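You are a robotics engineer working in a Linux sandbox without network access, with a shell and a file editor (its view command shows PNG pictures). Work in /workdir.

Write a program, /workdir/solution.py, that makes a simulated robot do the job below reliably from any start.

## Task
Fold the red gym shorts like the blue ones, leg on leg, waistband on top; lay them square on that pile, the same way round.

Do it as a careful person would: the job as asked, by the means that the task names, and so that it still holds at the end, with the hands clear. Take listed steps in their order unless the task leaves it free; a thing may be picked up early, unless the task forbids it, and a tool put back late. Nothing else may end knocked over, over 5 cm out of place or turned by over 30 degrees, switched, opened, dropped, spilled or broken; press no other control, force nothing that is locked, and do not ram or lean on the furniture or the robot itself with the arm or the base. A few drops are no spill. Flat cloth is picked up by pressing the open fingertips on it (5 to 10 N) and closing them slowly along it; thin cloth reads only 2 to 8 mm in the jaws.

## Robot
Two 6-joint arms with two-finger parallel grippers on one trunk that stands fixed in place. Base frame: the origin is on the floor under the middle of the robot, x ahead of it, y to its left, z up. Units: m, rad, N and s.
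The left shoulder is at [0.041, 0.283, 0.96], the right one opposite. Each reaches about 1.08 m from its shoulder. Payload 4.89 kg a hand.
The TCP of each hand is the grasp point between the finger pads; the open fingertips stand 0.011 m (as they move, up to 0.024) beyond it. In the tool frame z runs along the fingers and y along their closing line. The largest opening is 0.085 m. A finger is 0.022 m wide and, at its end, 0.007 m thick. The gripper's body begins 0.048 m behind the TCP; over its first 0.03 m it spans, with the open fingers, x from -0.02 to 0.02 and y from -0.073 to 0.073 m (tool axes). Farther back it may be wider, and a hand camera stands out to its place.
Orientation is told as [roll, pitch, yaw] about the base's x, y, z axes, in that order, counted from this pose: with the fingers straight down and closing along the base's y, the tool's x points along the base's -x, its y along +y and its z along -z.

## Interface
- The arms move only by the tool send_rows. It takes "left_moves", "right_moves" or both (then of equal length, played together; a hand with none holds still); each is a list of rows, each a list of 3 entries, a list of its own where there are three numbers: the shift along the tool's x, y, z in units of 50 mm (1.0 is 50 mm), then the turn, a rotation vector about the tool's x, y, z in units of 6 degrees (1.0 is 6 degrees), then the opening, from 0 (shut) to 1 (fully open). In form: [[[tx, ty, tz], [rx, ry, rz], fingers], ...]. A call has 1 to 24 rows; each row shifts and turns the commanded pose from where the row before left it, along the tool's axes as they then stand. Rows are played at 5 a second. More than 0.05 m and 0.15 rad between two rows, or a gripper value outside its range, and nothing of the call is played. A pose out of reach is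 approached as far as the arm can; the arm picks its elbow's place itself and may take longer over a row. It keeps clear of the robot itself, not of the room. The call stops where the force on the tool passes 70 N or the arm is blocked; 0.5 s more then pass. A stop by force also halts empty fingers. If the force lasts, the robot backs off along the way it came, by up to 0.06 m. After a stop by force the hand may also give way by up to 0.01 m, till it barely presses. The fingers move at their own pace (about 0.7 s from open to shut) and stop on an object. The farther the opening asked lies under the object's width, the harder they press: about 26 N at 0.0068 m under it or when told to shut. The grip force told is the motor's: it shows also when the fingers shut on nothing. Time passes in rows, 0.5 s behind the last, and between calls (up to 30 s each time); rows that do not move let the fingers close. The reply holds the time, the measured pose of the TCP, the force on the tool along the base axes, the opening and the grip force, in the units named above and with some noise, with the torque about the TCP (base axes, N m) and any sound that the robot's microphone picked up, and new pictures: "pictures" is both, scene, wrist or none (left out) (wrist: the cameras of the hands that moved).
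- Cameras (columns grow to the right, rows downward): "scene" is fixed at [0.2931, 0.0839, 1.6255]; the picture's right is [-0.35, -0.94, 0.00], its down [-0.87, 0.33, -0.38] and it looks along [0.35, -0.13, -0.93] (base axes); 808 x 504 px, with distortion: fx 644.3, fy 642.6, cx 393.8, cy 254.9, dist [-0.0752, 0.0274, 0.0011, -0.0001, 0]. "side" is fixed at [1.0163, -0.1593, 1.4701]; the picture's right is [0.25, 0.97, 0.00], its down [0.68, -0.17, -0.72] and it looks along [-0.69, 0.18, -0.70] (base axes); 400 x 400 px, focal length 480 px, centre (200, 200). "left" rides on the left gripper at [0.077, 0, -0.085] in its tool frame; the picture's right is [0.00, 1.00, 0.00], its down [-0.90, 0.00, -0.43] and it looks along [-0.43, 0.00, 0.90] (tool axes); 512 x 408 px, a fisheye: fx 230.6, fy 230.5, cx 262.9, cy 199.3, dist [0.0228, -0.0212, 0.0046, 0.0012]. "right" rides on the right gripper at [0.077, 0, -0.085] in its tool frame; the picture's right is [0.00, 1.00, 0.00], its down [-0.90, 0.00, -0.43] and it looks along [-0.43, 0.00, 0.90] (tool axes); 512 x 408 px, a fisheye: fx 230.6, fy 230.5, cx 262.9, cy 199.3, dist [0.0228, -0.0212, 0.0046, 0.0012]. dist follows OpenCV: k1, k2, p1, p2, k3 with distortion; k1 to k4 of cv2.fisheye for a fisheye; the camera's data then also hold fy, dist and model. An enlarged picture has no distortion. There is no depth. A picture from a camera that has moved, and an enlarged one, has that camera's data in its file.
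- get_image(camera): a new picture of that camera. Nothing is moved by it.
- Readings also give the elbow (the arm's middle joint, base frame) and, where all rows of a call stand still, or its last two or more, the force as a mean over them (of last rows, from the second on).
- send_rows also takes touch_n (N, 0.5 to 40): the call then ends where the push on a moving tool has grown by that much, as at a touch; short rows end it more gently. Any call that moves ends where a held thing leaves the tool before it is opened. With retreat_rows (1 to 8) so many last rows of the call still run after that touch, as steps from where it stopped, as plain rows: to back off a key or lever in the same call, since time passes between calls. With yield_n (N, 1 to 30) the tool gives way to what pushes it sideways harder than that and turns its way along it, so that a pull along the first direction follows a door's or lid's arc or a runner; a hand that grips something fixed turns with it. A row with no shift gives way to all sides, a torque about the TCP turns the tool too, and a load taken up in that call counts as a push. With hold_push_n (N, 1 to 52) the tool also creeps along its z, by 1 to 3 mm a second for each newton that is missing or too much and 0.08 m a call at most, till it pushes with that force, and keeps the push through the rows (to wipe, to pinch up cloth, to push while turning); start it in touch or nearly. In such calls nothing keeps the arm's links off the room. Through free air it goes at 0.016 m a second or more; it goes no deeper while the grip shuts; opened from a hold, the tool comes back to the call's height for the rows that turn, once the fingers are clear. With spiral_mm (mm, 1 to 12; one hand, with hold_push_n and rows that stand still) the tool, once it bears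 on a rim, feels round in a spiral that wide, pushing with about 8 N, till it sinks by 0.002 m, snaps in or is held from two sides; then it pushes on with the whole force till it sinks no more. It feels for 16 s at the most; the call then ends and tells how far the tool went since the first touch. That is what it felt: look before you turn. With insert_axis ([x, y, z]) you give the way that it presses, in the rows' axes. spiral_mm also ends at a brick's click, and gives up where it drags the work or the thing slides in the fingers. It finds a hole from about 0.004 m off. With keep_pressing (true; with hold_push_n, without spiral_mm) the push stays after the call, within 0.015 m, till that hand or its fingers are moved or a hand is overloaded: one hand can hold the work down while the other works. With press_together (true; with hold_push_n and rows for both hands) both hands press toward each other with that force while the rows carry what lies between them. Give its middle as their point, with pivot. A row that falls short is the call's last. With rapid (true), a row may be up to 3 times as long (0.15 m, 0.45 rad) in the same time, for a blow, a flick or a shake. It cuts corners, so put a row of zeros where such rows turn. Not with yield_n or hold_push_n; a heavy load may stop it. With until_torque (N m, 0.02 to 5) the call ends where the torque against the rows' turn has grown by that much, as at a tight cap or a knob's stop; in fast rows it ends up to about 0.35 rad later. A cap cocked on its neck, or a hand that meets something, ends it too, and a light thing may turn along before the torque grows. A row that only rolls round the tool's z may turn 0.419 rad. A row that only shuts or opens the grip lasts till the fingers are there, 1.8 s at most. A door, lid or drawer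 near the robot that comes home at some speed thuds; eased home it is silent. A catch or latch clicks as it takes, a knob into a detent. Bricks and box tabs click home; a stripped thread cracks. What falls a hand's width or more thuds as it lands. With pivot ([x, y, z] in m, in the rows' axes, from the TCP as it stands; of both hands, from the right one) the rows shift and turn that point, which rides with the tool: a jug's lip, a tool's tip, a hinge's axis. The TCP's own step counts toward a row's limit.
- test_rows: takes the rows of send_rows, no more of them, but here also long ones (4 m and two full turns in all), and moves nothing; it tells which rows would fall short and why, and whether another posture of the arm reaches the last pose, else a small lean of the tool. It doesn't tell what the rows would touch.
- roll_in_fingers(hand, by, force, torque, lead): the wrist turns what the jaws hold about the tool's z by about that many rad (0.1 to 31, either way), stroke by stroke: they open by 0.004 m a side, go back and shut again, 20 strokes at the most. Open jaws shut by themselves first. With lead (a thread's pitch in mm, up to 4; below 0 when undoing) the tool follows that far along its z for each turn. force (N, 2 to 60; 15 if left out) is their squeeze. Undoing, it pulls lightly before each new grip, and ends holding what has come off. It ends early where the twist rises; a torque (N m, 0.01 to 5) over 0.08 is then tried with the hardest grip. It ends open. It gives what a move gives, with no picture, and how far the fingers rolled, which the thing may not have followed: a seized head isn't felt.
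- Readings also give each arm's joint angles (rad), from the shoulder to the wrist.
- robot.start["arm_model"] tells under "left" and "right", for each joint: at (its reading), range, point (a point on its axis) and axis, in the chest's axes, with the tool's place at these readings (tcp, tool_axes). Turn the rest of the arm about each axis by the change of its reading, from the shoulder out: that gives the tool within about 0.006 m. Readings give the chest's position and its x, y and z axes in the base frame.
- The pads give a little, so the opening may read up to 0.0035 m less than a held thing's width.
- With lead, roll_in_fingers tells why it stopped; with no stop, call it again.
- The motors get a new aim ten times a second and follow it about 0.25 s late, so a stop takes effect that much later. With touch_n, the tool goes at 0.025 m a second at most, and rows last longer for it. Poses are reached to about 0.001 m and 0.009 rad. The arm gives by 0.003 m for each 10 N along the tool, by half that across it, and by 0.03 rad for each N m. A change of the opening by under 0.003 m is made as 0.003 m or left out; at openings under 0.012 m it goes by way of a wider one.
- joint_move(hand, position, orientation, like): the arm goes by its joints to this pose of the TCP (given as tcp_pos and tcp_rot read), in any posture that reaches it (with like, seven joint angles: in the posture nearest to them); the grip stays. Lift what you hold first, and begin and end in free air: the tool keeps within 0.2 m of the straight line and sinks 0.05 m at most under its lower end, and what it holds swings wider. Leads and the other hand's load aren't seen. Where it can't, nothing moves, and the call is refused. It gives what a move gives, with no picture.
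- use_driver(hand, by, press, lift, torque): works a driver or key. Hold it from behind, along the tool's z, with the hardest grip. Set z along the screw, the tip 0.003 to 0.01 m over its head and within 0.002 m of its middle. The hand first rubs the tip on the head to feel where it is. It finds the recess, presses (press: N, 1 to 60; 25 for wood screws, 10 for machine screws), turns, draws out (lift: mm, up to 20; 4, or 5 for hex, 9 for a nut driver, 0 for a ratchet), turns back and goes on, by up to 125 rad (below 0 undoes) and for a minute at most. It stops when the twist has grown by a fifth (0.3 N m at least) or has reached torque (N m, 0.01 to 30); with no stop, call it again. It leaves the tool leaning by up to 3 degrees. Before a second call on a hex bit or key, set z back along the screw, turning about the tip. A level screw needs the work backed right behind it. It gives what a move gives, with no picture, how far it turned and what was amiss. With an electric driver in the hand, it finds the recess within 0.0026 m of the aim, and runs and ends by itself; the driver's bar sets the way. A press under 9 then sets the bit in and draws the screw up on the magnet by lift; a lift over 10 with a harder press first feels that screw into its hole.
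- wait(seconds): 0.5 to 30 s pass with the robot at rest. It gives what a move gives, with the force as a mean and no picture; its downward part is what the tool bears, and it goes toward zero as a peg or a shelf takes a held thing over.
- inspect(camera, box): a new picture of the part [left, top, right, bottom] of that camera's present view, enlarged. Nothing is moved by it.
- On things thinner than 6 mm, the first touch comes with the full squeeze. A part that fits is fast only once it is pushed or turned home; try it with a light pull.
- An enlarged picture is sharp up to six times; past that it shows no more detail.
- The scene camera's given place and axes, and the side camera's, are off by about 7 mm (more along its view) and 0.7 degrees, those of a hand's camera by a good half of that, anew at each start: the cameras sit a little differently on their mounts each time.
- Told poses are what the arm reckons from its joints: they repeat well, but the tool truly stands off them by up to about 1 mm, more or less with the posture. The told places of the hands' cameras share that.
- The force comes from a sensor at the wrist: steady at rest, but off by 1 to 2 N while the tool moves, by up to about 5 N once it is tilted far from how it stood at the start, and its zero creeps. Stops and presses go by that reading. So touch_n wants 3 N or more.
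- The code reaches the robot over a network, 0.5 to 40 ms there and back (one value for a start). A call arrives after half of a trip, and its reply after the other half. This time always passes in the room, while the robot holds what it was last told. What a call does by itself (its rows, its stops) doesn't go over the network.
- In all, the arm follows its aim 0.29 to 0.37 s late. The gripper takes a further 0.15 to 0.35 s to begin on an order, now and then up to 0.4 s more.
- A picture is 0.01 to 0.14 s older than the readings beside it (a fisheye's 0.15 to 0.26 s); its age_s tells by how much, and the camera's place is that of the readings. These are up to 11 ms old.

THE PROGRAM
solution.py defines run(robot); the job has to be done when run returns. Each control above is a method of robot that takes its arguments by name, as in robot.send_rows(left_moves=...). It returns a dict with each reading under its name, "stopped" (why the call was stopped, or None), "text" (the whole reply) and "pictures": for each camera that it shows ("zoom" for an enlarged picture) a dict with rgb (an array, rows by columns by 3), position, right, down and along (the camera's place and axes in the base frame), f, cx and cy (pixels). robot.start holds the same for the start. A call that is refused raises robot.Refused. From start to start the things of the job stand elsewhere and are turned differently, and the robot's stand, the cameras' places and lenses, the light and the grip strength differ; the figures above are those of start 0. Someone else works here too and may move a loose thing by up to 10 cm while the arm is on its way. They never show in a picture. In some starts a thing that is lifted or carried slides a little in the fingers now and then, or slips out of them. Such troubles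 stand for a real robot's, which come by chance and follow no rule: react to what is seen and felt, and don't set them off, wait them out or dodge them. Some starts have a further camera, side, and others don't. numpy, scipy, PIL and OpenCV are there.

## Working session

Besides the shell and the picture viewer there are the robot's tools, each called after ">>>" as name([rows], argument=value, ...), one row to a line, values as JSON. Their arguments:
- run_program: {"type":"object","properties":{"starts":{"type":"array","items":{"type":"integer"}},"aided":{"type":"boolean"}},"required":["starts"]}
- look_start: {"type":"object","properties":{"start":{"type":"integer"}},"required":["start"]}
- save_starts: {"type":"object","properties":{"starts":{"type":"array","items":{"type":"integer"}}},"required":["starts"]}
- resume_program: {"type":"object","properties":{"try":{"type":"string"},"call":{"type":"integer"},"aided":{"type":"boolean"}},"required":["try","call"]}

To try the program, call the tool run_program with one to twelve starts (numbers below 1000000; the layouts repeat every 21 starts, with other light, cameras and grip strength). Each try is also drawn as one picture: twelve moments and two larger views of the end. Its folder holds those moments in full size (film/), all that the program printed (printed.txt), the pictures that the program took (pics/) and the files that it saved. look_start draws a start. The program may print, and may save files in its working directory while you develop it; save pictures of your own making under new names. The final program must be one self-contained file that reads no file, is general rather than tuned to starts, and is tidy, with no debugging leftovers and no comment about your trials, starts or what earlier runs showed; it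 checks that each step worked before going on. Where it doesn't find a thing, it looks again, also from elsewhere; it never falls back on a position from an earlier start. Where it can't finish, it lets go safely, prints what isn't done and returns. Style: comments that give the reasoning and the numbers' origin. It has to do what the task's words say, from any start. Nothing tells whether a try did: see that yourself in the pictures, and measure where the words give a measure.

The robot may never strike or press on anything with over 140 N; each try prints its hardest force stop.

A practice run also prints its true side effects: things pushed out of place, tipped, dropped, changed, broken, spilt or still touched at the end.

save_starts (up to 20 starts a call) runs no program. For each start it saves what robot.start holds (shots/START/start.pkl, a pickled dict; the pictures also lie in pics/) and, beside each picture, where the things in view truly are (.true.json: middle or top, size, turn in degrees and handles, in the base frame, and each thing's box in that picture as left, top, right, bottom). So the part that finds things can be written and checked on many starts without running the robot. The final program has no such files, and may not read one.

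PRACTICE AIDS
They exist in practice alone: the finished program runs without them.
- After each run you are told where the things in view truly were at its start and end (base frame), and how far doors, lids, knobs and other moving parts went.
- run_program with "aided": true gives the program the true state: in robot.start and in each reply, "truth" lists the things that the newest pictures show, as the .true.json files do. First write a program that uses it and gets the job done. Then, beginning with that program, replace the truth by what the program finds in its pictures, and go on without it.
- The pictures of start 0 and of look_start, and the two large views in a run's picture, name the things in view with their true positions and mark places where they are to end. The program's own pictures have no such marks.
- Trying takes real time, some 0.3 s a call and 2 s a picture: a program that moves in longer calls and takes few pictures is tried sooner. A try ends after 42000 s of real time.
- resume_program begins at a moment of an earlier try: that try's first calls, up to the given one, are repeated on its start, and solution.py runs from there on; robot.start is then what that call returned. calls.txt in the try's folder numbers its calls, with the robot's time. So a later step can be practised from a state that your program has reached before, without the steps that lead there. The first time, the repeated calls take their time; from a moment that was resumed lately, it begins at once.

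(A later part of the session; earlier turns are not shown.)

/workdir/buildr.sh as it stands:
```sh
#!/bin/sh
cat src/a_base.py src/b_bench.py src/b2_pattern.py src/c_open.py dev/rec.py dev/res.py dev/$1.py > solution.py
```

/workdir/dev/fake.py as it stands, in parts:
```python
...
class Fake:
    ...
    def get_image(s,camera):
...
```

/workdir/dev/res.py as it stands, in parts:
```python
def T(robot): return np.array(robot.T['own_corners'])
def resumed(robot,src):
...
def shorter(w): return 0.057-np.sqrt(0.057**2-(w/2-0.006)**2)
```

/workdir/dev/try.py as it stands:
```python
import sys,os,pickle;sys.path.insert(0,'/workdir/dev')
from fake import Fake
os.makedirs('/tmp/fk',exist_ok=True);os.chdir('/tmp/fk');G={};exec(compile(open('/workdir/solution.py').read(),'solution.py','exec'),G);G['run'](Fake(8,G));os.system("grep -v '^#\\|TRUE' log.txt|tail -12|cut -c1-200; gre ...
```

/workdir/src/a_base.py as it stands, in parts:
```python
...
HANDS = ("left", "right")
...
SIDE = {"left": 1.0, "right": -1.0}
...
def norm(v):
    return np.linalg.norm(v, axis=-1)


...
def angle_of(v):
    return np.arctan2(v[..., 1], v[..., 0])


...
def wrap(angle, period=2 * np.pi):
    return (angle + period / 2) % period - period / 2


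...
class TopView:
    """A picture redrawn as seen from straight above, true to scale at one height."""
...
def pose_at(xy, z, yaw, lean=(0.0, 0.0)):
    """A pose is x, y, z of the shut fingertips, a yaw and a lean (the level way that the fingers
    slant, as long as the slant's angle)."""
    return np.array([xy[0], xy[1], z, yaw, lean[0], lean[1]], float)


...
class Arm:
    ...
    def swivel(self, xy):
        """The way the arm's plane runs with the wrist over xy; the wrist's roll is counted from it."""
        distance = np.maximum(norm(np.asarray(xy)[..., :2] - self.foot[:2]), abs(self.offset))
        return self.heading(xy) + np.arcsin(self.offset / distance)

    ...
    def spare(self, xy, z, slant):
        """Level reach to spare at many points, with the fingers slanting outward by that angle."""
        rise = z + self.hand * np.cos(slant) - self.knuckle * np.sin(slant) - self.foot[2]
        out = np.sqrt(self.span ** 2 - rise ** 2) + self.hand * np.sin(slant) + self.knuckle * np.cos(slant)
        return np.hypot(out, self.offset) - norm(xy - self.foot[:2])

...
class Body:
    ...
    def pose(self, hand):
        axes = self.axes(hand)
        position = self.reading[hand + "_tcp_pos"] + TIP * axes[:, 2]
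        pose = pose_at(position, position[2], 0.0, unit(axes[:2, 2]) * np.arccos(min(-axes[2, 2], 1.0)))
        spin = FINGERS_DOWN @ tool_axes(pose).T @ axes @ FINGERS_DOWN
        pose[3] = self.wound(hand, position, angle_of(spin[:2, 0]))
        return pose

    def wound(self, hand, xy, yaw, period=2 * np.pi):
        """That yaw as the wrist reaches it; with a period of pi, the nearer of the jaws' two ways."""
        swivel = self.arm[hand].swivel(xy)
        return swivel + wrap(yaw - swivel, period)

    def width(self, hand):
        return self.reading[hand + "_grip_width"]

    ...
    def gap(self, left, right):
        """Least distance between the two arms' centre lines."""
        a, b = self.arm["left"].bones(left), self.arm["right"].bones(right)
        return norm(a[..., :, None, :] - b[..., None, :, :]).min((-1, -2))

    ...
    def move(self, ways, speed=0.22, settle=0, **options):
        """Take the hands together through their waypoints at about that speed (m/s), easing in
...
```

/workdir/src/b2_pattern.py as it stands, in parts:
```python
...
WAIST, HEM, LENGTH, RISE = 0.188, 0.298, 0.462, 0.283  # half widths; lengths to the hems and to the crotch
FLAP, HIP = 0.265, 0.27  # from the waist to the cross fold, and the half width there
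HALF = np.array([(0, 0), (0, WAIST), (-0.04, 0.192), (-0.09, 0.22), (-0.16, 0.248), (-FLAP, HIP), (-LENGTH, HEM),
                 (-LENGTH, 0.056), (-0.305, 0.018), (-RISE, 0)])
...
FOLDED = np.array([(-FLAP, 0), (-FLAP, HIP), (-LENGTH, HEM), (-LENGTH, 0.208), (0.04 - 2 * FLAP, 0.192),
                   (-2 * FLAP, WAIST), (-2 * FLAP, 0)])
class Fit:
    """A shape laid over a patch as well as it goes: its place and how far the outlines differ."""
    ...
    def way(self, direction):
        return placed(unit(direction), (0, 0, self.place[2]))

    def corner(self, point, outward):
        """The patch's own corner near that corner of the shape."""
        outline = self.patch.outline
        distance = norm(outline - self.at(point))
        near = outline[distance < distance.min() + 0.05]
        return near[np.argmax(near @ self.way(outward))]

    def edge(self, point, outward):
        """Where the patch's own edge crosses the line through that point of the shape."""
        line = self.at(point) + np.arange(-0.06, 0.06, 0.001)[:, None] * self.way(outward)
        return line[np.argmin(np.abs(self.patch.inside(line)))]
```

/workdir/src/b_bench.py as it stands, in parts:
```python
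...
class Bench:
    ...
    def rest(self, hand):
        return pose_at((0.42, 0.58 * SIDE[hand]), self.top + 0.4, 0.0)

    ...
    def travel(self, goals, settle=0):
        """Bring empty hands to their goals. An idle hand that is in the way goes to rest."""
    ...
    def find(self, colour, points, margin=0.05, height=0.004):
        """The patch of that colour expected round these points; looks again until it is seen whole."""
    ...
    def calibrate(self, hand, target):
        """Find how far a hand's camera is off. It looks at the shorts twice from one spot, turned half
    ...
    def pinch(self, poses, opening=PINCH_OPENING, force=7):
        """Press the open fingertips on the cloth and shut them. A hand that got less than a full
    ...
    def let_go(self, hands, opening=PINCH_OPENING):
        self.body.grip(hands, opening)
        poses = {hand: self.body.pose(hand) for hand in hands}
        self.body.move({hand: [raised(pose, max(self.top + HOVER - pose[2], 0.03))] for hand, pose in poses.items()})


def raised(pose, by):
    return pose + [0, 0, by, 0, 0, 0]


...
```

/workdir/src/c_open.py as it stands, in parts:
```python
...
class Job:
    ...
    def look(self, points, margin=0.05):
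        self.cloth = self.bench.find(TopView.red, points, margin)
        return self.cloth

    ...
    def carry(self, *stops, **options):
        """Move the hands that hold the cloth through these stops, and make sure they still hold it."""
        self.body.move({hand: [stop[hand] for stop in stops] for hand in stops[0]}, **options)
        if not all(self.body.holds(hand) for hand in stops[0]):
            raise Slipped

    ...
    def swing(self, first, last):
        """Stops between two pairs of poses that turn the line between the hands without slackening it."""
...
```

View /workdir/pics/a.png

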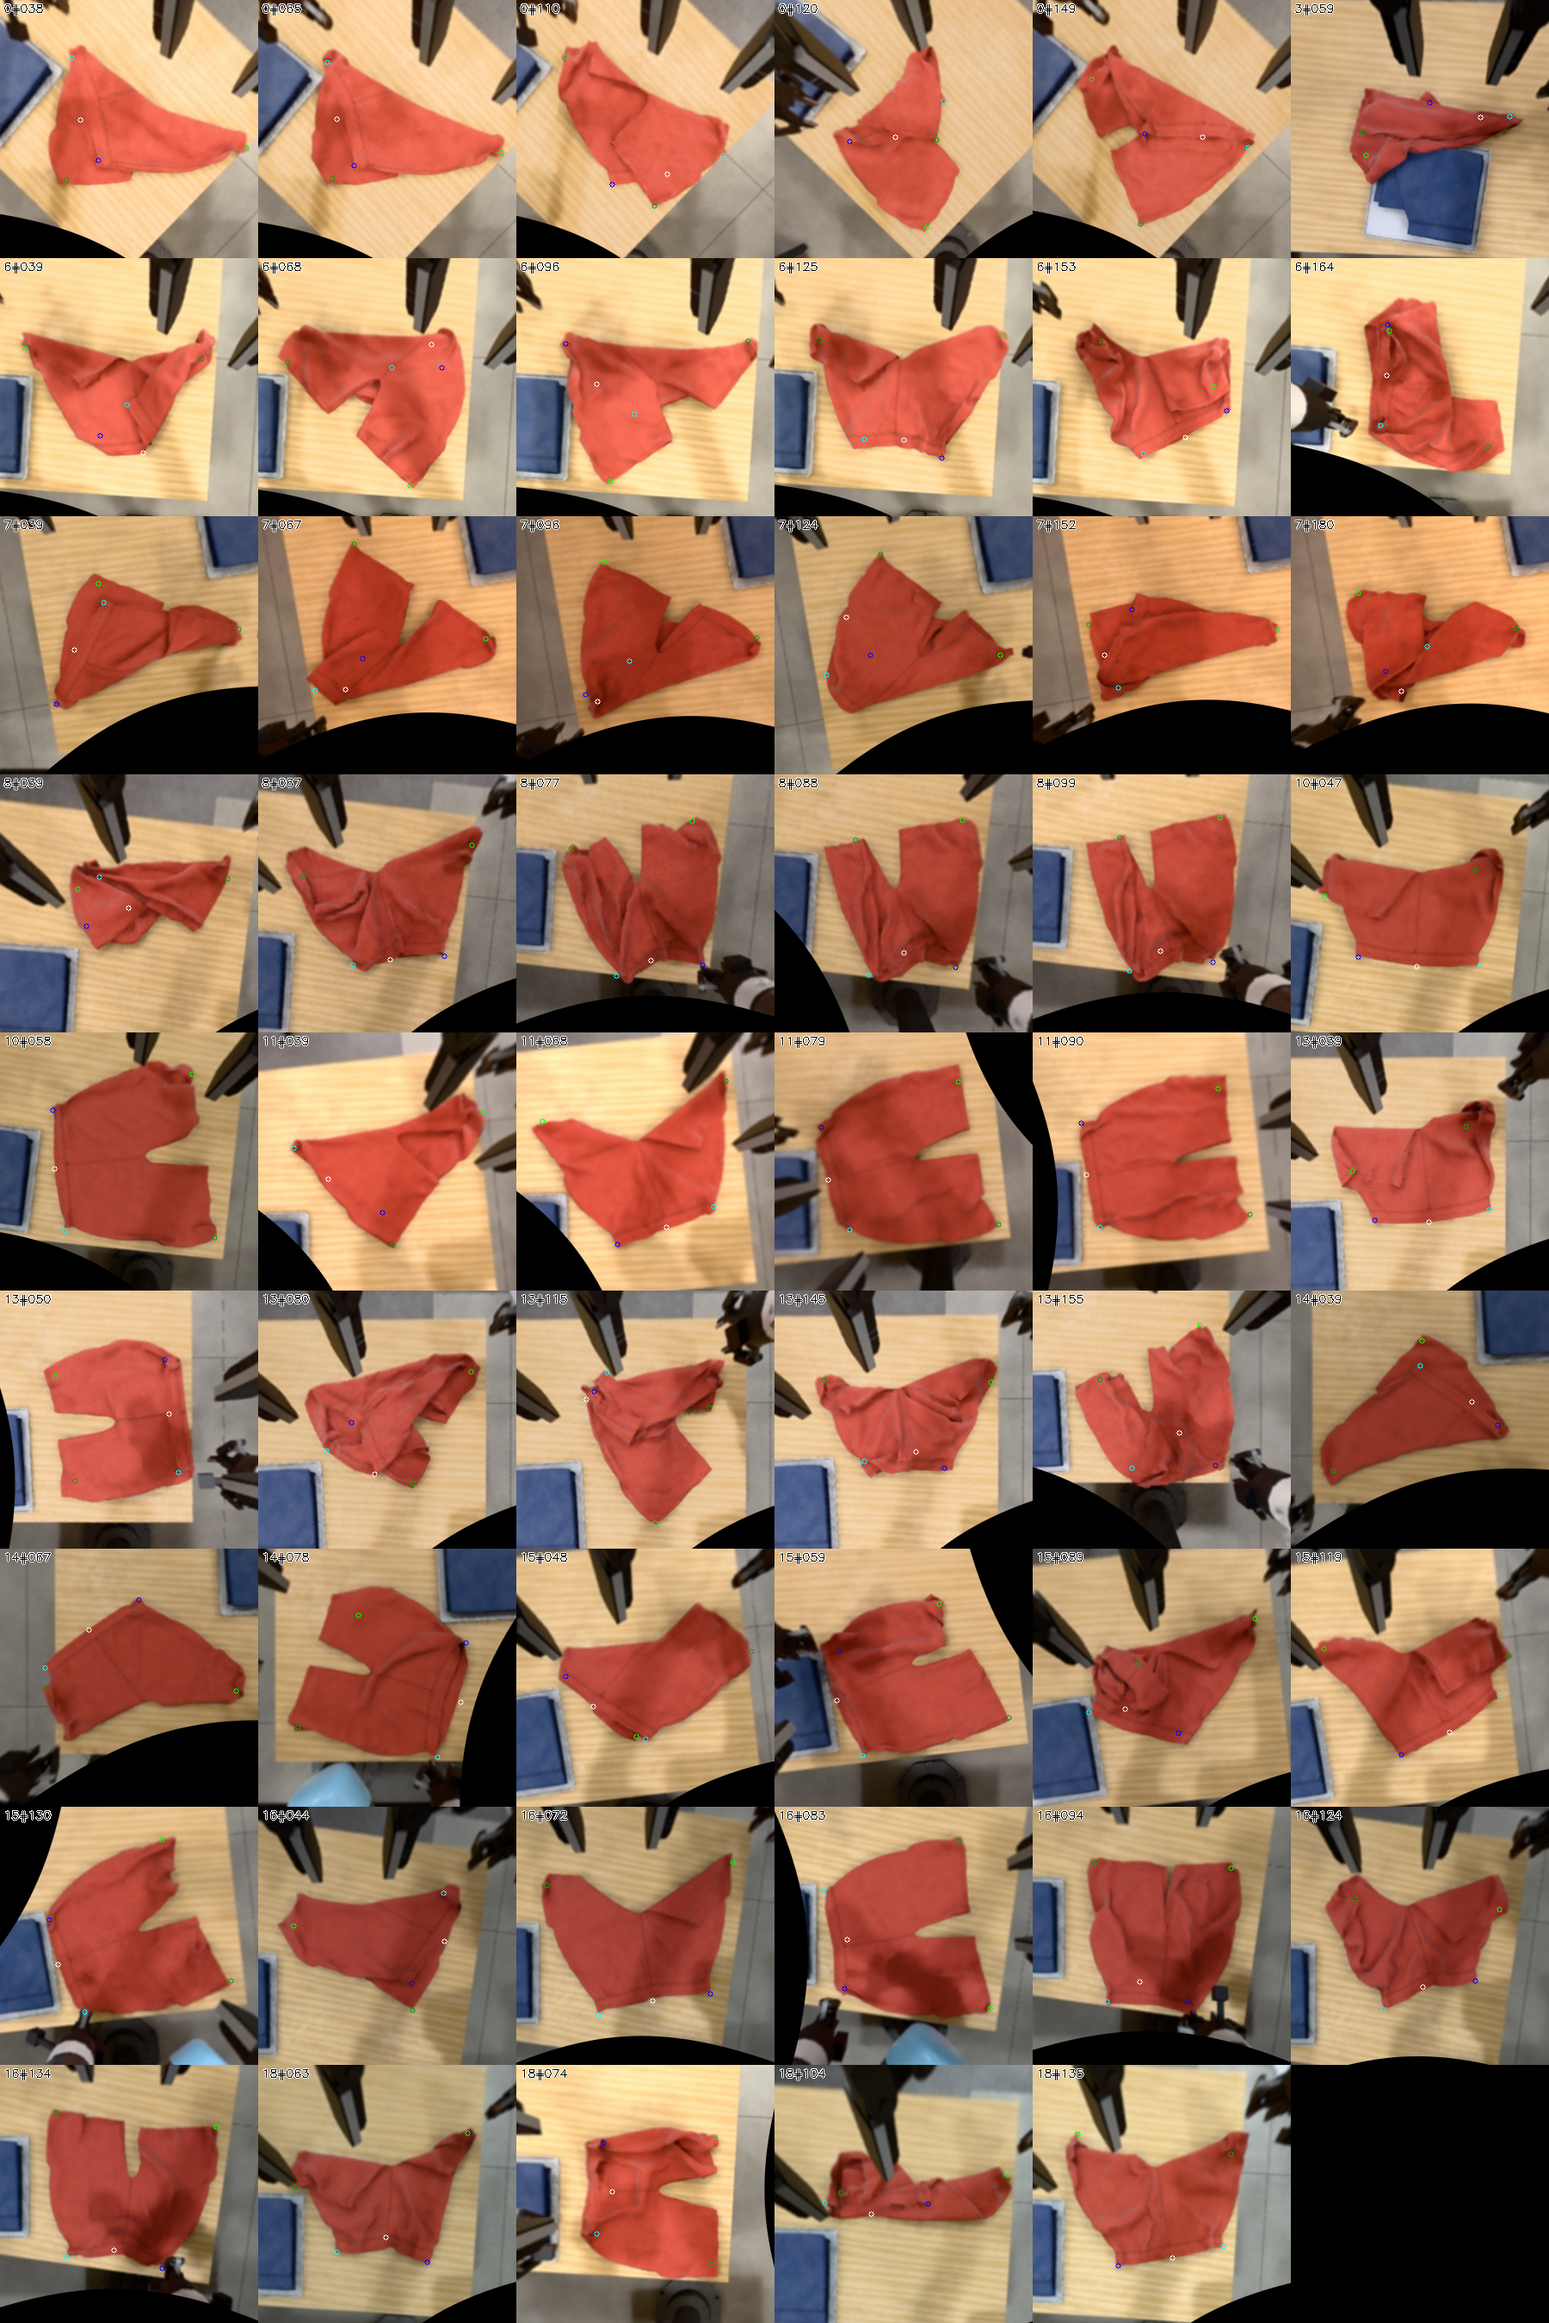

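```bash
cd /workdir && cat runs/003_start1/calls.txt | cut -c1-200; cat runs/003_start1/pics/002_zoom.json; python -c "
import cv2,numpy as np
a=[cv2.imread(f'runs/003_start1/pics/00{i}_zoom.png') for i in (1,2,3)];print([x.shape for x in a])
a=[cv2.resize(x,None,fx=450/x.shape[0],fy=450/x.shape[0]) for x in a];cv2.imwrite('pics/a.png',np.hstack(a))"
```

```text
1 0.1 s inspect
2 0.1 s inspect
3 0.1 s inspect
4 0.2 s inspect
5 0.2 s test_rows
6 1.6 s send_rows
[(507, 808, 3), (507, 808, 3), (512, 512, 3)]cat: runs/003_start1/pics/002_zoom.json: No such file or directory
```

View /workdir/pics/a.png

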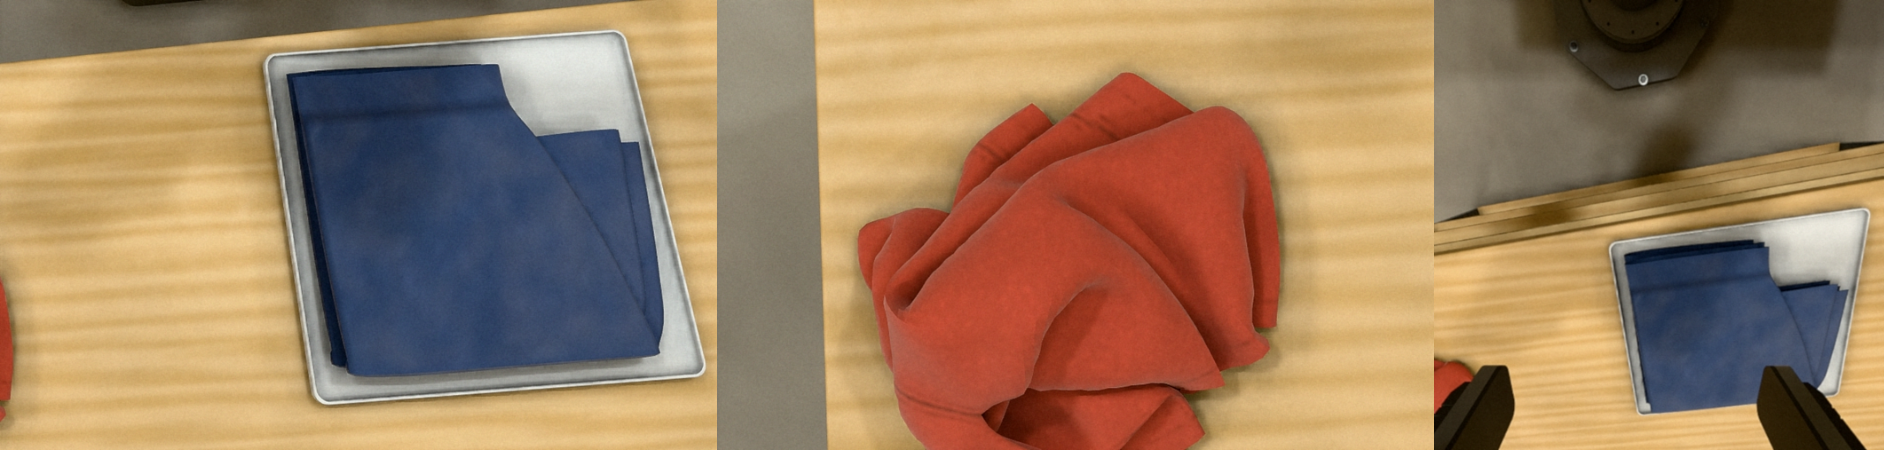

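```bash
cd /workdir && cat > dev/x2.py <<'E'

def main(robot):
    j,b,body,seen=resumed(robot,'009_start10');c=seen(73)
    for h in HANDS: b.calibrate(h,c.middle)
    print('RES mount',b.mount_error)
    fit=Fit(j.look(c.outline,0.03),HALF)
    if FAKE: fit=Fit(c,HALF)
    print('RES',fit.place,fit.corner((0,WAIST),(1,1)),fit.corner((-LENGTH,HEM),(-1,1)),T(robot))
    x=fit.way((1,0));y=fit.way((0,1));ay=angle_of(y)
    # pin with the left, sweep with the right
    body.opening.update(left=0.04,right=0.07);z=b.top+0.0065-shorter(0.07)
    yl=b.arm['left'].swivel(c.middle)+wrap(ay-b.arm['left'].swivel(c.middle)+1)-1;yr=body.wound('right',c.middle,ay+np.pi)
    pin=pose_at(fit.at((-0.08,0.03)),b.top+0.002,yl-np.pi);a=fit.at((-0.25,0.16));e=fit.at((-0.24,0.29))
    print('gap',body.gap(pin,pose_at(a,z,yr)),yl,yr)
    if b.travel({'left':raised(pin,0.05),'right':pose_at(a,z+0.05,yr)}):
        body.move({'left':[raised(pin,-0.002)],'right':[pose_at(a,z,yr)]},speed=0.1)
        body.move({'right':[pose_at(e,z,yr),pose_at(e+0.02*y,z+0.08,yr)]},speed=0.1)
        b.let_go(['left'])
    fit=Fit(j.look(j.cloth.outline,0.03),HALF,fit.place)
    if FAKE: fit=Fit(c,HALF)
    K=fit.edge((-FLAP+0.02,0),(0,-1))-0.02*x+0.016*y;S=fit.edge((-FLAP,HIP),(0,1))-0.02*y
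    ok=b.pinch({'left':pose_at(K,b.top+0.003,yl,0.15*y),'right':pose_at(S,b.top+0.003,yr,-0.2*y)},0.045,10);print('RES',ok,body.width('left'),body.width('right'))
    assert ok
    span=norm(K-S);P={h:body.pose(h) for h in HANDS};zp=b.top+0.036
    up={h:raised(P[h],0.33) for h in HANDS}
    j.carry(up,speed=0.15,settle=2);robot.get_image(camera='side')
    fw=j.goal.way((1,0));diag=j.goal.way((0.115,0.14));sd=j.goal.way((0,1))
    end={'right':j.goal.at((-FLAP-0.015,0.018)),'left':j.goal.at((-FLAP-0.015,0.018+span))}
    dl=next(d for d in np.arange(0,0.4,0.005) if b.spare('right',end['right']-d*diag,0.05,0.8)>0);print('RES delta',dl,end)
    turn=wrap(angle_of(fw)-angle_of(-x))
    at=lambda back,hz:{h:pose_at(end[h]-dl*diag-back*fw,zp+hz,P[h][3]+turn,-0.1*SIDE[h]*sd) for h in HANDS}
    print(turn,at(0,0))
    j.carry(*j.swing(up,at(0.265,0.28)),speed=0.2,settle=2);robot.get_image(camera='side')
    j.carry(at(0.235,0.22),at(0.04,0.035),at(0,0.014),speed=0.15);robot.get_image(camera='side')
    b.let_go(['right'],0.045);b.travel({'right':b.rest('right')});robot.get_image(camera='side')
    p=body.pose('left')
    j.carry({'left':raised(p,0.01)},{'left':pose_at(end['left'],zp+0.02,p[3])},speed=0.1)
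    b.let_go(['left'],0.045);robot.get_image(camera='side')
    j.cloth=b.find(TopView.red,j.goal.at(FOLDED),0.05,0.042)
FAKE='fk' in os.getcwd()
E
./buildr.sh x2 && python dev/try.py
```

```text
calibrate right [-8.87594207e-05  6.20673900e-05] 0.0008954840405616639 211
RES mount {'left': array([8.90954348e-05, 7.64428032e-08, 0.00000000e+00]), 'right': array([ 5.34531060e-05, -8.68415985e-06,  0.00000000e+00])}
RES [0.67764782 0.36678583 1.69926884] [0.4995     0.36414225] [ 0.45696786 -0.13296786] [[0.657 0.109 0.751]
 [0.623 0.228 0.751]
 [0.519 0.21  0.756]
 [0.519 0.079 0.752]]
gap 0.18584597420082022 -3.013120137619379 0.12847251597041454
RES True 0.003 0.003
RES delta 0.045 {'right': array([0.7601819 , 0.45125168]), 'left': array([0.7866755, 0.653524 ])}
1.312085363896153 {'left': array([ 0.75383818,  0.62275534,  0.786     , -1.70091464, -0.01298706,
       -0.0991531 ]), 'right': array([0.72734458, 0.42048302, 0.786     , 1.44008536, 0.01298706,
       0.0991531 ])}
#41 t=72.2 w=1 find>view>travel n=9 {'ra
```

>>> resume_program(try="009_start10", call=73, aided=true)

```text
start 10: the program ran to its end; ended at 248 s after 40 calls; force stops 0; side effects: none; picture: runs/013_start10/film.png
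truly, at the start (base frame, m): red gym shorts middle [0.658, -0.013, 0.782], its own corners (two of the hem, then the upper outer ends) [[0.697, -0.032, 0.751], [0.721, 0.09, 0.751], [0.619, 0.119, 0.756], [0.561, 0.002, 0.752]], the middle of its top edge [0.651, 0.067, 0.751], 19% lying open
truly, at the end (base frame, m): red gym shorts middle [0.67, 0.559, 0.8], its own corners (two of the hem, then the upper outer ends) [[0.652, 0.474, 0.787], [0.592, 0.429, 0.773], [0.53, 0.517, 0.792], [0.513, 0.559, 0.825]], the middle of its top edge [0.53, 0.7, 0.789], 28% lying open; folded blue shorts middle [0.654, 0.598, 0.778], turned 84.0 degrees; folded blue shorts middle [0.664, 0.601, 0.762], turned 82.0 degrees; linen tray middle [0.651, 0.594, 0.756], turned 83.0 degrees
```

```bash
cd /workdir; cut -c1-260 runs/013_start10/log.txt | grep -v TRUE | sed -n '1,200p' | grep -v 'travel' ; ALL=1 python dev/sheet.py pics/a.png 400 0.36 4 '13:10:-8..'
```

```text
top 0.75
#2 get_image calibrate>picture {'camera': 'left'}
#4 get_image calibrate>picture {'camera': 'left'}
calibrate left [0.00059558 0.01560295] 0.000897628089569393 213
#6 get_image calibrate>picture {'camera': 'left'}
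#8 get_image calibrate>picture {'camera': 'left'}
calibrate left [-3.08535138e-04  6.29009386e-06] 0.000984594566966699 221
#10 get_image calibrate>picture {'camera': 'right'}
#12 get_image calibrate>picture {'camera': 'right'}
calibrate right [-0.01635739 -0.00041966] 0.0010984226141442495 270
#14 get_image calibrate>picture {'camera': 'right'}
#16 get_image calibrate>picture {'camera': 'right'}
calibrate right [ 0.00060945 -0.0005674 ] 0.0010636424786733933 275
RES mount {'left': array([ 0.00673356, -0.00395081,  0.        ]), 'right': array([ 0.00530176, -0.00584274,  0.        ])}
#18 get_image look>find>view>picture {'camera': 'left'}
RES [0.67162433 0.36182133 1.69860558] [0.49349999 0.36471883] [ 0.44966371 -0.13910059] [[ 0.491 -0.123  0.783]
 [ 0.452 -0.128  0.764]
 [ 0.493  0.333  0.757]
 [ 0.512  0.334  0.802]]
gap 0.18661799625203124 -3.013783395629139 0.127809257960654
    EXTRA ['left hand out of reach, approached as far as the arm can: row 12 (row 12: joint 6 at its end (1 is at the shoulder); short by 0.006 m and 0.14 rad)']
#21 get_image look>find>view>picture {'camera': 'right'}
#23 t=216.6 w=52 pinch n=6  l[0.679, 0.097, 0.786] F[0.8, -0.3, 1.6] M[0.07, 0.06, -0.01] w0.0456 r[0.468, 0.068, 0.785] F[0.6, -0.8, 2.0] M[-0.01, 0.1, 0.01] w0.0449 
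#24 t=220.9 w=132 pinch n=5 {'hold_push_n': 10} l[0.678, 0.097, 0.778] F[-1.1, 1.2, 9.7] M[0.04, 0.22, -0.02] w0.0044 r[0.47, 0.07, 0.78] F[1.3, 3.3, 9.7] M[0.03, -0.03, 0.0] w0.0029 
RES True 0.0044 0.0029
#25 t=224.7 w=193 carry n=15  l[0.676, 0.096, 1.104] F[0.2, -0.1, -1.1] M[0.02, 0.08, -0.01] w0.0044 r[0.473, 0.07, 1.104] F[0.3, 0.3, -2.5] M[-0.03, -0.04, -0.02] w0.0023 
#26 get_image  {'camera': 'side'}
RES delta 0.045 {'right': array([0.7601819 , 0.45125168]), 'left': array([0.78678319, 0.65434617])}
1.3127486219059126 {'left': array([ 0.75394587,  0.6235775 ,  0.786     , -1.70587567, -0.01298706,
       -0.0991531 ]), 'right': array([0.72734458, 0.42048302, 0.786     , 1.44396243, 0.01298706,
       0.0991531 ])}
#27 t=229.6 w=269 carry n=21  l[0.491, 0.66, 1.092] F[0.3, -1.3, -1.4] M[0.08, 0.04, -0.06] w0.004 r[0.462, 0.445, 1.089] F[0.1, -0.5, -1.6] M[0.15, 0.02, -0.03] w0.0023 
#28 get_image  {'camera': 'side'}
#29 t=233.6 w=347 carry n=16  l[0.755, 0.626, 0.826] F[-2.3, -0.8, 2.8] M[0.04, 0.07, -0.05] w0.004 r[0.717, 0.408, 0.819] F[-0.5, -0.3, 1.4] M[0.11, 0.26, 0.1] w0.0023 
#30 get_image  {'camera': 'side'}
#31 t=235.8 w=396 let_go>grip n=1  r[0.718, 0.407, 0.819] F[1.1, -1.3, 0.4] M[0.11, 0.08, 0.08] w0.0445 
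#32 t=237.3 w=420 let_go n=4  r[0.718, 0.407, 0.907] F[1.5, -1.2, -0.7] M[0.18, 0.16, 0.17] w0.0449 
#34 get_image  {'camera': 'side'}
#35 t=242.5 w=493 carry n=5  l[0.787, 0.654, 0.83] F[-1.8, -1.5, 0.0] M[0.04, -0.01, -0.04] w0.004 
#36 t=244.0 w=522 let_go>grip n=1  l[0.787, 0.654, 0.83] F[0.3, -0.1, 0.2] M[0.03, 0.02, 0.0] w0.0449 
#37 t=245.5 w=535 let_go n=4  l[0.787, 0.654, 0.914] F[0.2, -0.1, -0.2] M[0.02, 0.0, -0.02] w0.0449 
#38 get_image  {'camera': 'side'}
#40 get_image find>view>picture {'camera': 'left'}
```

View /workdir/pics/a.png

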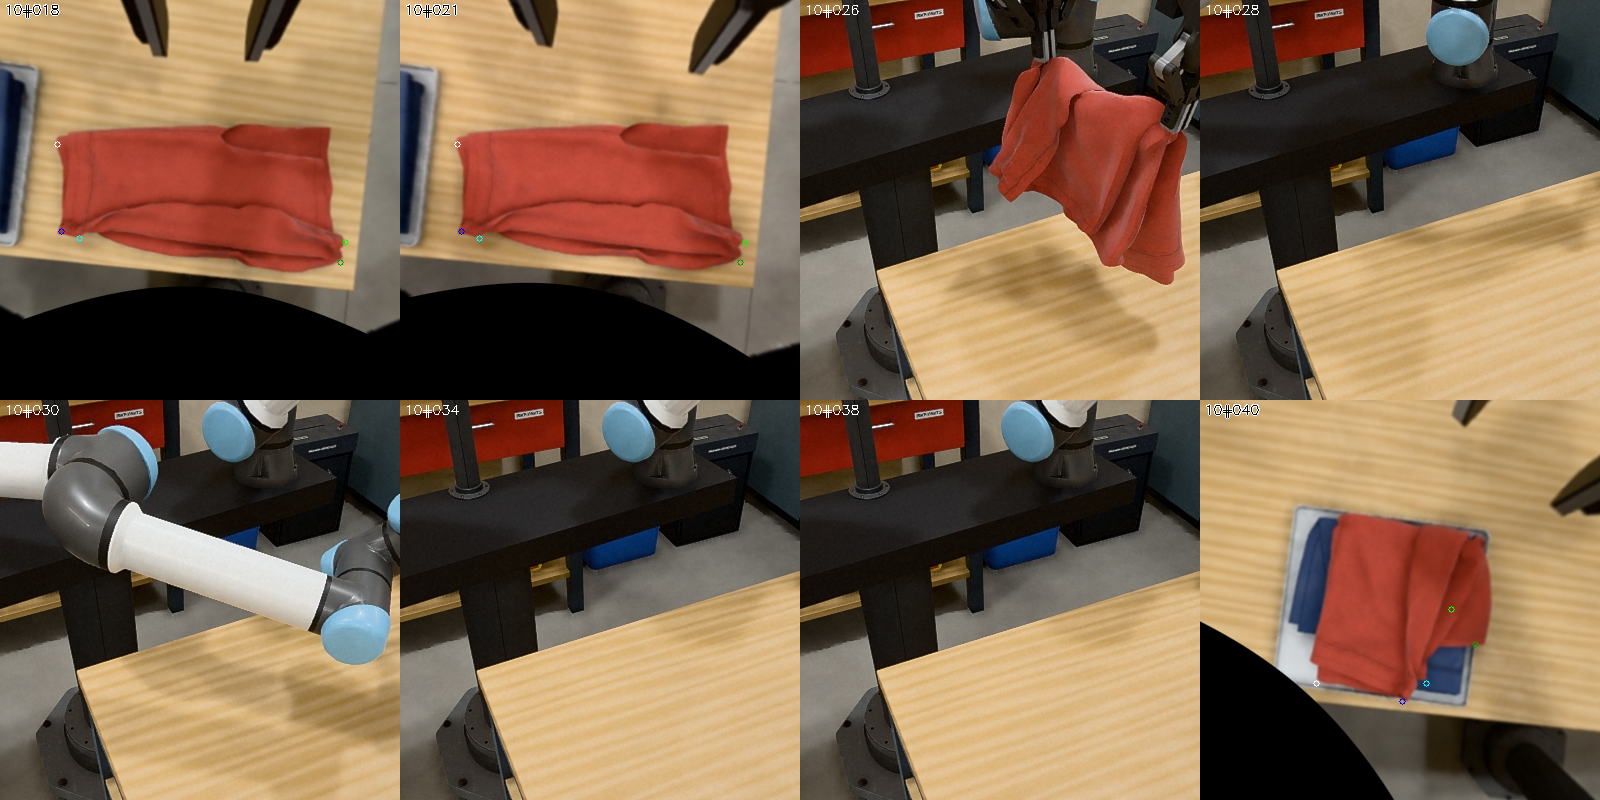

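```bash
cd /workdir && grep -h 'spread' runs/008_*/log.txt | grep -v 'let_go\|look\|pinch\|trail' | sed 's/ w=[0-9]*//; s/M\[[^]]*\]//g' | cut -c1-230 | head -40; echo; grep -h "spread>carry.*touch_n" runs/009_*/log.txt | sed 's/ w=[0-9]*//; s/M\[[^]]*\]//g; s/spread_by_hems>spread>carry//' | cut -c1-170 | head -16; grep -h -B1 'left the tool\|has left' runs/009_*/log.txt | grep -v TRUE| sed 's/ w=[0-9]*//; s/M\[[^]]*\]//g; s/spread_by_hems>//' | cut -c1-150 | head -40
```

```text
spread plan [ 0.99  -0.096  6.109] 1 0.00611912783356815
#29 t=64.5 spread>carry n=19  l[0.574, 0.188, 1.235] F[0.9, -0.1, -1.7] w0.004 r[0.501, -0.22, 1.231] F[0.3, 1.7, -1.5] w0.002 
#30 t=66.9 spread>carry n=6 {'touch_n': 4} l[0.58, 0.222, 1.235] F[-0.3, -2.6, -1.3] w0.004 r[0.495, -0.254, 1.232] F[0.2, 3.6, -1.8] w0.002 STOP stopped in row 2 (left hand): the force on the tool changed by as much as was asked;
#31 t=71.3 spread>carry n=19  l[1.019, 0.14, 0.784] F[-2.3, -0.5, 2.1] w0.004 r[0.947, -0.326, 0.784] F[-0.6, 1.6, -0.6] w0.002 
spread plan [1.014 0.    6.109] 1 0.016115329525602087
#39 t=91.7 spread>carry n=24  l[0.432, 0.266, 1.391] F[0.7, -0.9, -2.0] w0.0049 r[0.379, -0.052, 1.395] F[-0.1, 0.4, -1.1] w0.004 
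#40 t=97.3 spread>carry n=24  l[1.03, 0.162, 0.787] F[-1.3, 0.8, -0.5] w0.0049 r[0.977, -0.16, 0.788] F[-0.9, 0.7, 3.2] w0.004 
#41 t=98.3 spread>carry n=1  l[1.033, 0.162, 0.785] F[-1.4, -0.1, 0.9] w0.0049 r[0.98, -0.161, 0.787] F[-1.9, 0.7, 4.7] w0.004 
spread plan [ 0.534 -0.336  3.665] -1 0.0014041943713051018
#29 t=67.8 spread>carry n=24  l[0.796, 0.091, 1.226] F[0.6, -1.2, -0.6] w0.0032 r[1.019, -0.328, 1.219] F[0.2, 1.1, -3.5] w0.0022 
#30 t=69.2 spread>carry n=4  l[0.808, 0.105, 1.231] F[0.5, -1.0, -0.5] w0.0032 r[1.037, -0.316, 1.223] F[0.0, 1.0, -3.9] w0.0022 
#31 t=73.2 spread>carry n=6 {'touch_n': 4} l[0.772, 0.17, 1.234] F[2.1, -3.7, -0.6] w0.0032 r[1.072, -0.382, 1.223] F[-2.0, 3.6, -3.7] w0.0022 STOP stopped in row 4 (right hand): the force on the tool changed by as much as was ask
#32 t=77.4 spread>carry n=18  l[0.376, -0.065, 0.787] F[1.8, -1.5, 0.9] w0.0036 r[0.691, -0.603, 0.783] F[-0.3, 1.9, 0.6] w0.0022 
spread plan [0.918 0.144 0.   ] 1 1.8045655379799552e-07
#29 t=65.1 spread>carry n=23  l[0.458, 0.328, 1.234] F[0.8, -1.1, -1.5] w0.0029 r[0.459, -0.042, 1.234] F[0.1, 0.0, -1.2] w0.0036 
#30 t=68.7 spread>carry n=7 {'touch_n': 4} l[0.458, 0.392, 1.234] F[0.2, -2.7, -1.4] w0.0029 r[0.458, -0.106, 1.234] F[-0.3, 2.7, -1.4] w0.0036 STOP stopped in row 3 (right hand): the force on the tool changed by as much as was as
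#31 t=72.9 spread>carry n=18  l[0.919, 0.384, 0.789] F[-1.3, -1.6, 3.5] w0.0029 r[0.918, -0.099, 0.791] F[-2.5, 0.6, 10.7] w0.0036 
spread plan [0.99  0.048 6.109] 1 0.0034030127653096325
#39 t=95.5 spread>carry n=24  l[0.404, 0.289, 1.385] F[1.0, 0.0, -0.4] w0.004 r[0.366, 0.018, 1.388] F[0.2, -0.3, -1.9] w0.0036 
#40 t=96.8 spread>carry n=3  l[0.401, 0.293, 1.389] F[0.6, -0.5, -0.2] w0.004 r[0.358, 0.02, 1.393] F[0.1, 0.2, -2.2] w0.0036 
#41 t=102.2 spread>carry n=24  l[1.006, 0.193, 0.788] F[0.0, 0.1, 1.6] w0.004 r[0.958, -0.097, 0.79] F[-1.2, 0.0, 1.4] w0.0036 
#42 t=103.0 spread>carry n=1  l[1.008, 0.193, 0.786] F[-0.3, -0.4, 3.5] w0.004 r[0.961, -0.098, 0.787] F[-1.9, -0.1, 2.5] w0.0036 
spread plan [0.894 0.    0.524] 1 0.003954460116865422
#29 t=68.6 spread>carry n=23  l[0.356, 0.012, 1.236] F[1.2, -0.4, -1.4] w0.0024 r[0.636, -0.47, 1.234] F[-0.9, 2.1, -2.2] w0.0032 
#30 t=71.3 spread>carry n=5 {'touch_n': 4} l[0.335, 0.048, 1.235] F[2.2, -4.0, -1.3] w0.0024 r[0.656, -0.506, 1.234] F[-2.0, 3.5, -1.6] w0.0032 STOP stopped in row 3 (left hand): the force on the tool changed by as much as was ask
#31 t=75.8 spread>carry n=19  l[0.735, 0.272, 0.785] F[1.2, -3.0, 0.7] w0.0024 r[1.046, -0.275, 0.787] F[-1.4, 1.3, 0.4] w0.0032 
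spread plan [ 0.99  -0.096  6.109] 1 0.01931095273635193
#39 t=97.6 spread>carry n=22  l[0.414, 0.202, 1.392] F[0.4, -0.7, -1.6] w0.0032 r[0.349, -0.179, 1.394] F[-0.2, 0.8, -2.7] w0.0044 
#40 t=103.4 spread>carry n=24  l[1.014, 0.103, 0.784] F[-1.6, -0.8, 1.1] w0.0032 r[0.953, -0.293, 0.785] F[-1.3, 0.8, 2.0] w0.0044 
spread plan [0.894 0.432 0.   ] 1 0.021363608163168114
#28 t=63.2 spread>carry n=23  l[0.434, 0.563, 1.234] F[0.0, -0.2, 0.4] w0.0 r[0.429, 0.296, 1.23] F[-0.1, -0.5, -2.4] w0.004 
#29 t=74.0 spread>carry n=8 {'touch_n': 4} l[0.433, 0.817, 1.235] F[-0.8, -0.3, 0.1] w0.0 r[0.435, 0.047, 1.236] F[-0.1, 0.4, -2.6] w0.004 
#30 t=78.5 spread>carry n=19  l[0.895, 0.81, 0.786] F[-0.6, 0.3, -0.1] w0.0 r[0.89, 0.051, 0.784] F[-0.3, -2.2, 0.9] w0.004 
    j.spread(0.42,[(0,.33),(0,-.33),(-.25,.2),(-.25,-.2),(-.42,.1),(-.42,-.1)],[(-.4,0)],True)
  File "solution.py", line 669, in spread
spread plan [0.942 0.36  6.109] 1 0.008392033213290982
#29 t=73.2 spread>carry n=24  l[0.546, 0.565, 1.218] F[1.0, -1.2, -0.7] w0.0024 r[0.506, 0.198, 1.218] F[-0.5, -0.1, -1.7] w0.0036 
#30 t=74.8 spread>carry n=5  l[0.527, 0.639, 1.233] F[1.1, -1.0, -1.0] w0.0024 r[0.454, 0.242, 1.233] F[0.8, -0.1, -2.0] w0.0036 
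#31 t=79.2 spread>carry n=6 {'touch_n': 4} l[0.539, 0.719, 1.233] F[0.0, -4.5, -1.1] w0.0024 r[0.439, 0.16, 1.234] F[0.9, 3.2, -1.9] w0.0036 STOP stopped in row 3 (left hand): the force on the tool changed by as much as was asked;
#32 t=83.7 spread>carry n=19  l[0.987, 0.633, 0.786] F[-0.7, -3.2, 1.7] w0.0024 r[0.89, 0.084, 0.792] F[-2.4, 2.9, 8.9] w0.004 

#33 t=77.6 >carry n=3 {'touch_n': 4} l[0.643, 0.398, 1.259] F[-0.7, -1.6, -1.8]  w0.0029 r[0.353, -0.105, 1.26] F[0.4, 2.2, -0.7]  w0.0036 
#60 t=142.2 >carry n=3 {'touch_n': 4} l[0.637, 0.386, 1.259] F[-0.9, -2.5, -2.0]  w0.0032 r[0.36, -0.094, 1.259] F[1.6, 3.5, -0.7]  w0.0043 STOP stopped in row 3 (left ha
#105 t=252.8 >carry n=4 {'touch_n': 4} l[0.617, 0.352, 1.26] F[-0.8, -2.2, -1.4]  w0.0059 r[0.379, -0.059, 1.258] F[1.7, 2.7, -2.4]  w0.004 STOP stopped in row 2 (right h
#144 t=346.9 >carry n=4 {'touch_n': 4} l[0.621, 0.36, 1.259] F[-1.2, -2.3, -1.9]  w0.004 r[0.375, -0.066, 1.259] F[2.7, 2.7, -1.3]  w0.0036 STOP stopped in row 2 (left ha
#42 t=100.7 >carry n=4 {'touch_n': 4} l[0.528, 0.36, 1.258] F[0.8, -3.1, -1.9]  w0.0048 r[0.529, -0.137, 1.259] F[0.1, 2.9, -1.7]  w0.0029 STOP stopped in row 2 (right ha
#34 t=78.0 >carry n=4 {'touch_n': 4} l[0.429, 0.29, 1.259] F[0.0, -2.4, -0.9]  w0.0032 r[0.567, -0.221, 1.259] F[-0.2, 1.4, -1.5]  w0.004 STOP stopped in row 3 (right han
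#63 t=154.5 >carry n=4 {'touch_n': 4} l[0.423, 0.314, 1.259] F[0.3, -2.2, -0.7]  w0.0028 r[0.572, -0.246, 1.26] F[-0.2, 1.8, -1.3]  w0.0036 
#34 t=76.3 >carry n=4 {'touch_n': 4} l[0.496, 0.277, 1.258] F[0.8, -2.5, -1.6]  w0.0023 r[0.578, -0.19, 1.259] F[-0.5, 2.7, -1.0]  w0.0035 STOP stopped in row 2 (left han
#75 t=188.9 >carry n=4 {'touch_n': 4} l[0.492, 0.295, 1.26] F[1.0, -3.4, -1.1]  w0.0029 r[0.581, -0.207, 1.258] F[-0.3, 3.7, -0.4]  w0.0035 STOP stopped in row 3 (left ha
#110 t=282.6 >carry n=5 {'touch_n': 4} l[0.508, 0.208, 1.258] F[0.4, -3.4, -1.6]  w0.0049 r[0.567, -0.12, 1.253] F[-0.3, 3.9, 0.1]  w0.0041 STOP stopped in row 1 (left ha
#140 t=358.2 >carry n=4 {'touch_n': 4} l[0.491, 0.298, 1.259] F[0.8, -3.6, -0.2]  w0.0041 r[0.581, -0.211, 1.259] F[-0.5, 4.0, -0.6]  w0.0029 STOP stopped in row 3 (left 
#34 t=80.0 >carry n=5 {'touch_n': 4} l[0.825, 0.114, 1.258] F[0.9, -3.5, -0.9]  w0.0032 r[0.967, -0.437, 1.255] F[-0.3, 3.6, -3.3]  w0.0043 STOP stopped in row 5 (left ha
#62 t=151.2 >carry n=4 {'touch_n': 4} l[0.828, 0.105, 1.258] F[1.1, -4.2, -1.4]  w0.0061 r[0.965, -0.427, 1.256] F[-0.7, 4.0, -2.4]  w0.0047 STOP stopped in row 3 (right 
#43 t=103.7 >carry n=4 {'touch_n': 4} l[0.449, 0.178, 1.258] F[1.4, -3.7, -1.1]  w0.0024 r[0.577, -0.3, 1.259] F[-0.4, 2.9, -1.4]  w0.0024 STOP stopped in row 2 (right ha
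#84 t=202.4 >carry n=4 {'touch_n': 4} l[0.45, 0.176, 1.259] F[0.9, -3.2, -1.2]  w0.0035 r[0.578, -0.297, 1.258] F[-0.6, 2.8, -1.2]  w0.004 STOP stopped in row 2 (left han
#114 t=273.9 >carry n=4 {'touch_n': 4} l[0.448, 0.186, 1.26] F[1.3, -4.1, -0.6]  w0.0048 r[0.582, -0.308, 1.258] F[-0.8, 3.6, -1.3]  w0.0045 STOP stopped in row 3 (left h
#79 t=190.6 trail>carry>carry n=23  l[0.725, 0.034, 1.303] F[-0.5, 0.5, -1.0]  w0.0 STOP stopped in row 15 (left hand): the held thing left the tool; 
--
#15 t=29.8 trail>carry>carry n=21  l[0.625, -0.093, 0.963] F[0.4, 0.2, -0.2]  w0.0 STOP stopped in row 5 (left hand): the held thing left the tool; th
--
#16 t=34.4 trail>carry>carry n=20  r[0.85, -0.072, 1.197] F[0.8, -0.3, 0.4]  w0.0 STOP stopped in row 11 (right hand): the held thing left the tool; t
--
#15 t=29.5 trail>carry>carry n=22  l[0.663, -0.001, 1.394] F[0.2, -0.7, -0.9]  w0.0 STOP stopped in row 17 (left hand): the held thing left the tool; 
--
#32 t=69.0 trail>carry>carry n=22  r[0.733, 0.031, 1.161] F[-0.7, -0.3, 0.1]  w0.0 STOP stopped in row 10 (right hand): the held thing left the tool; 
```

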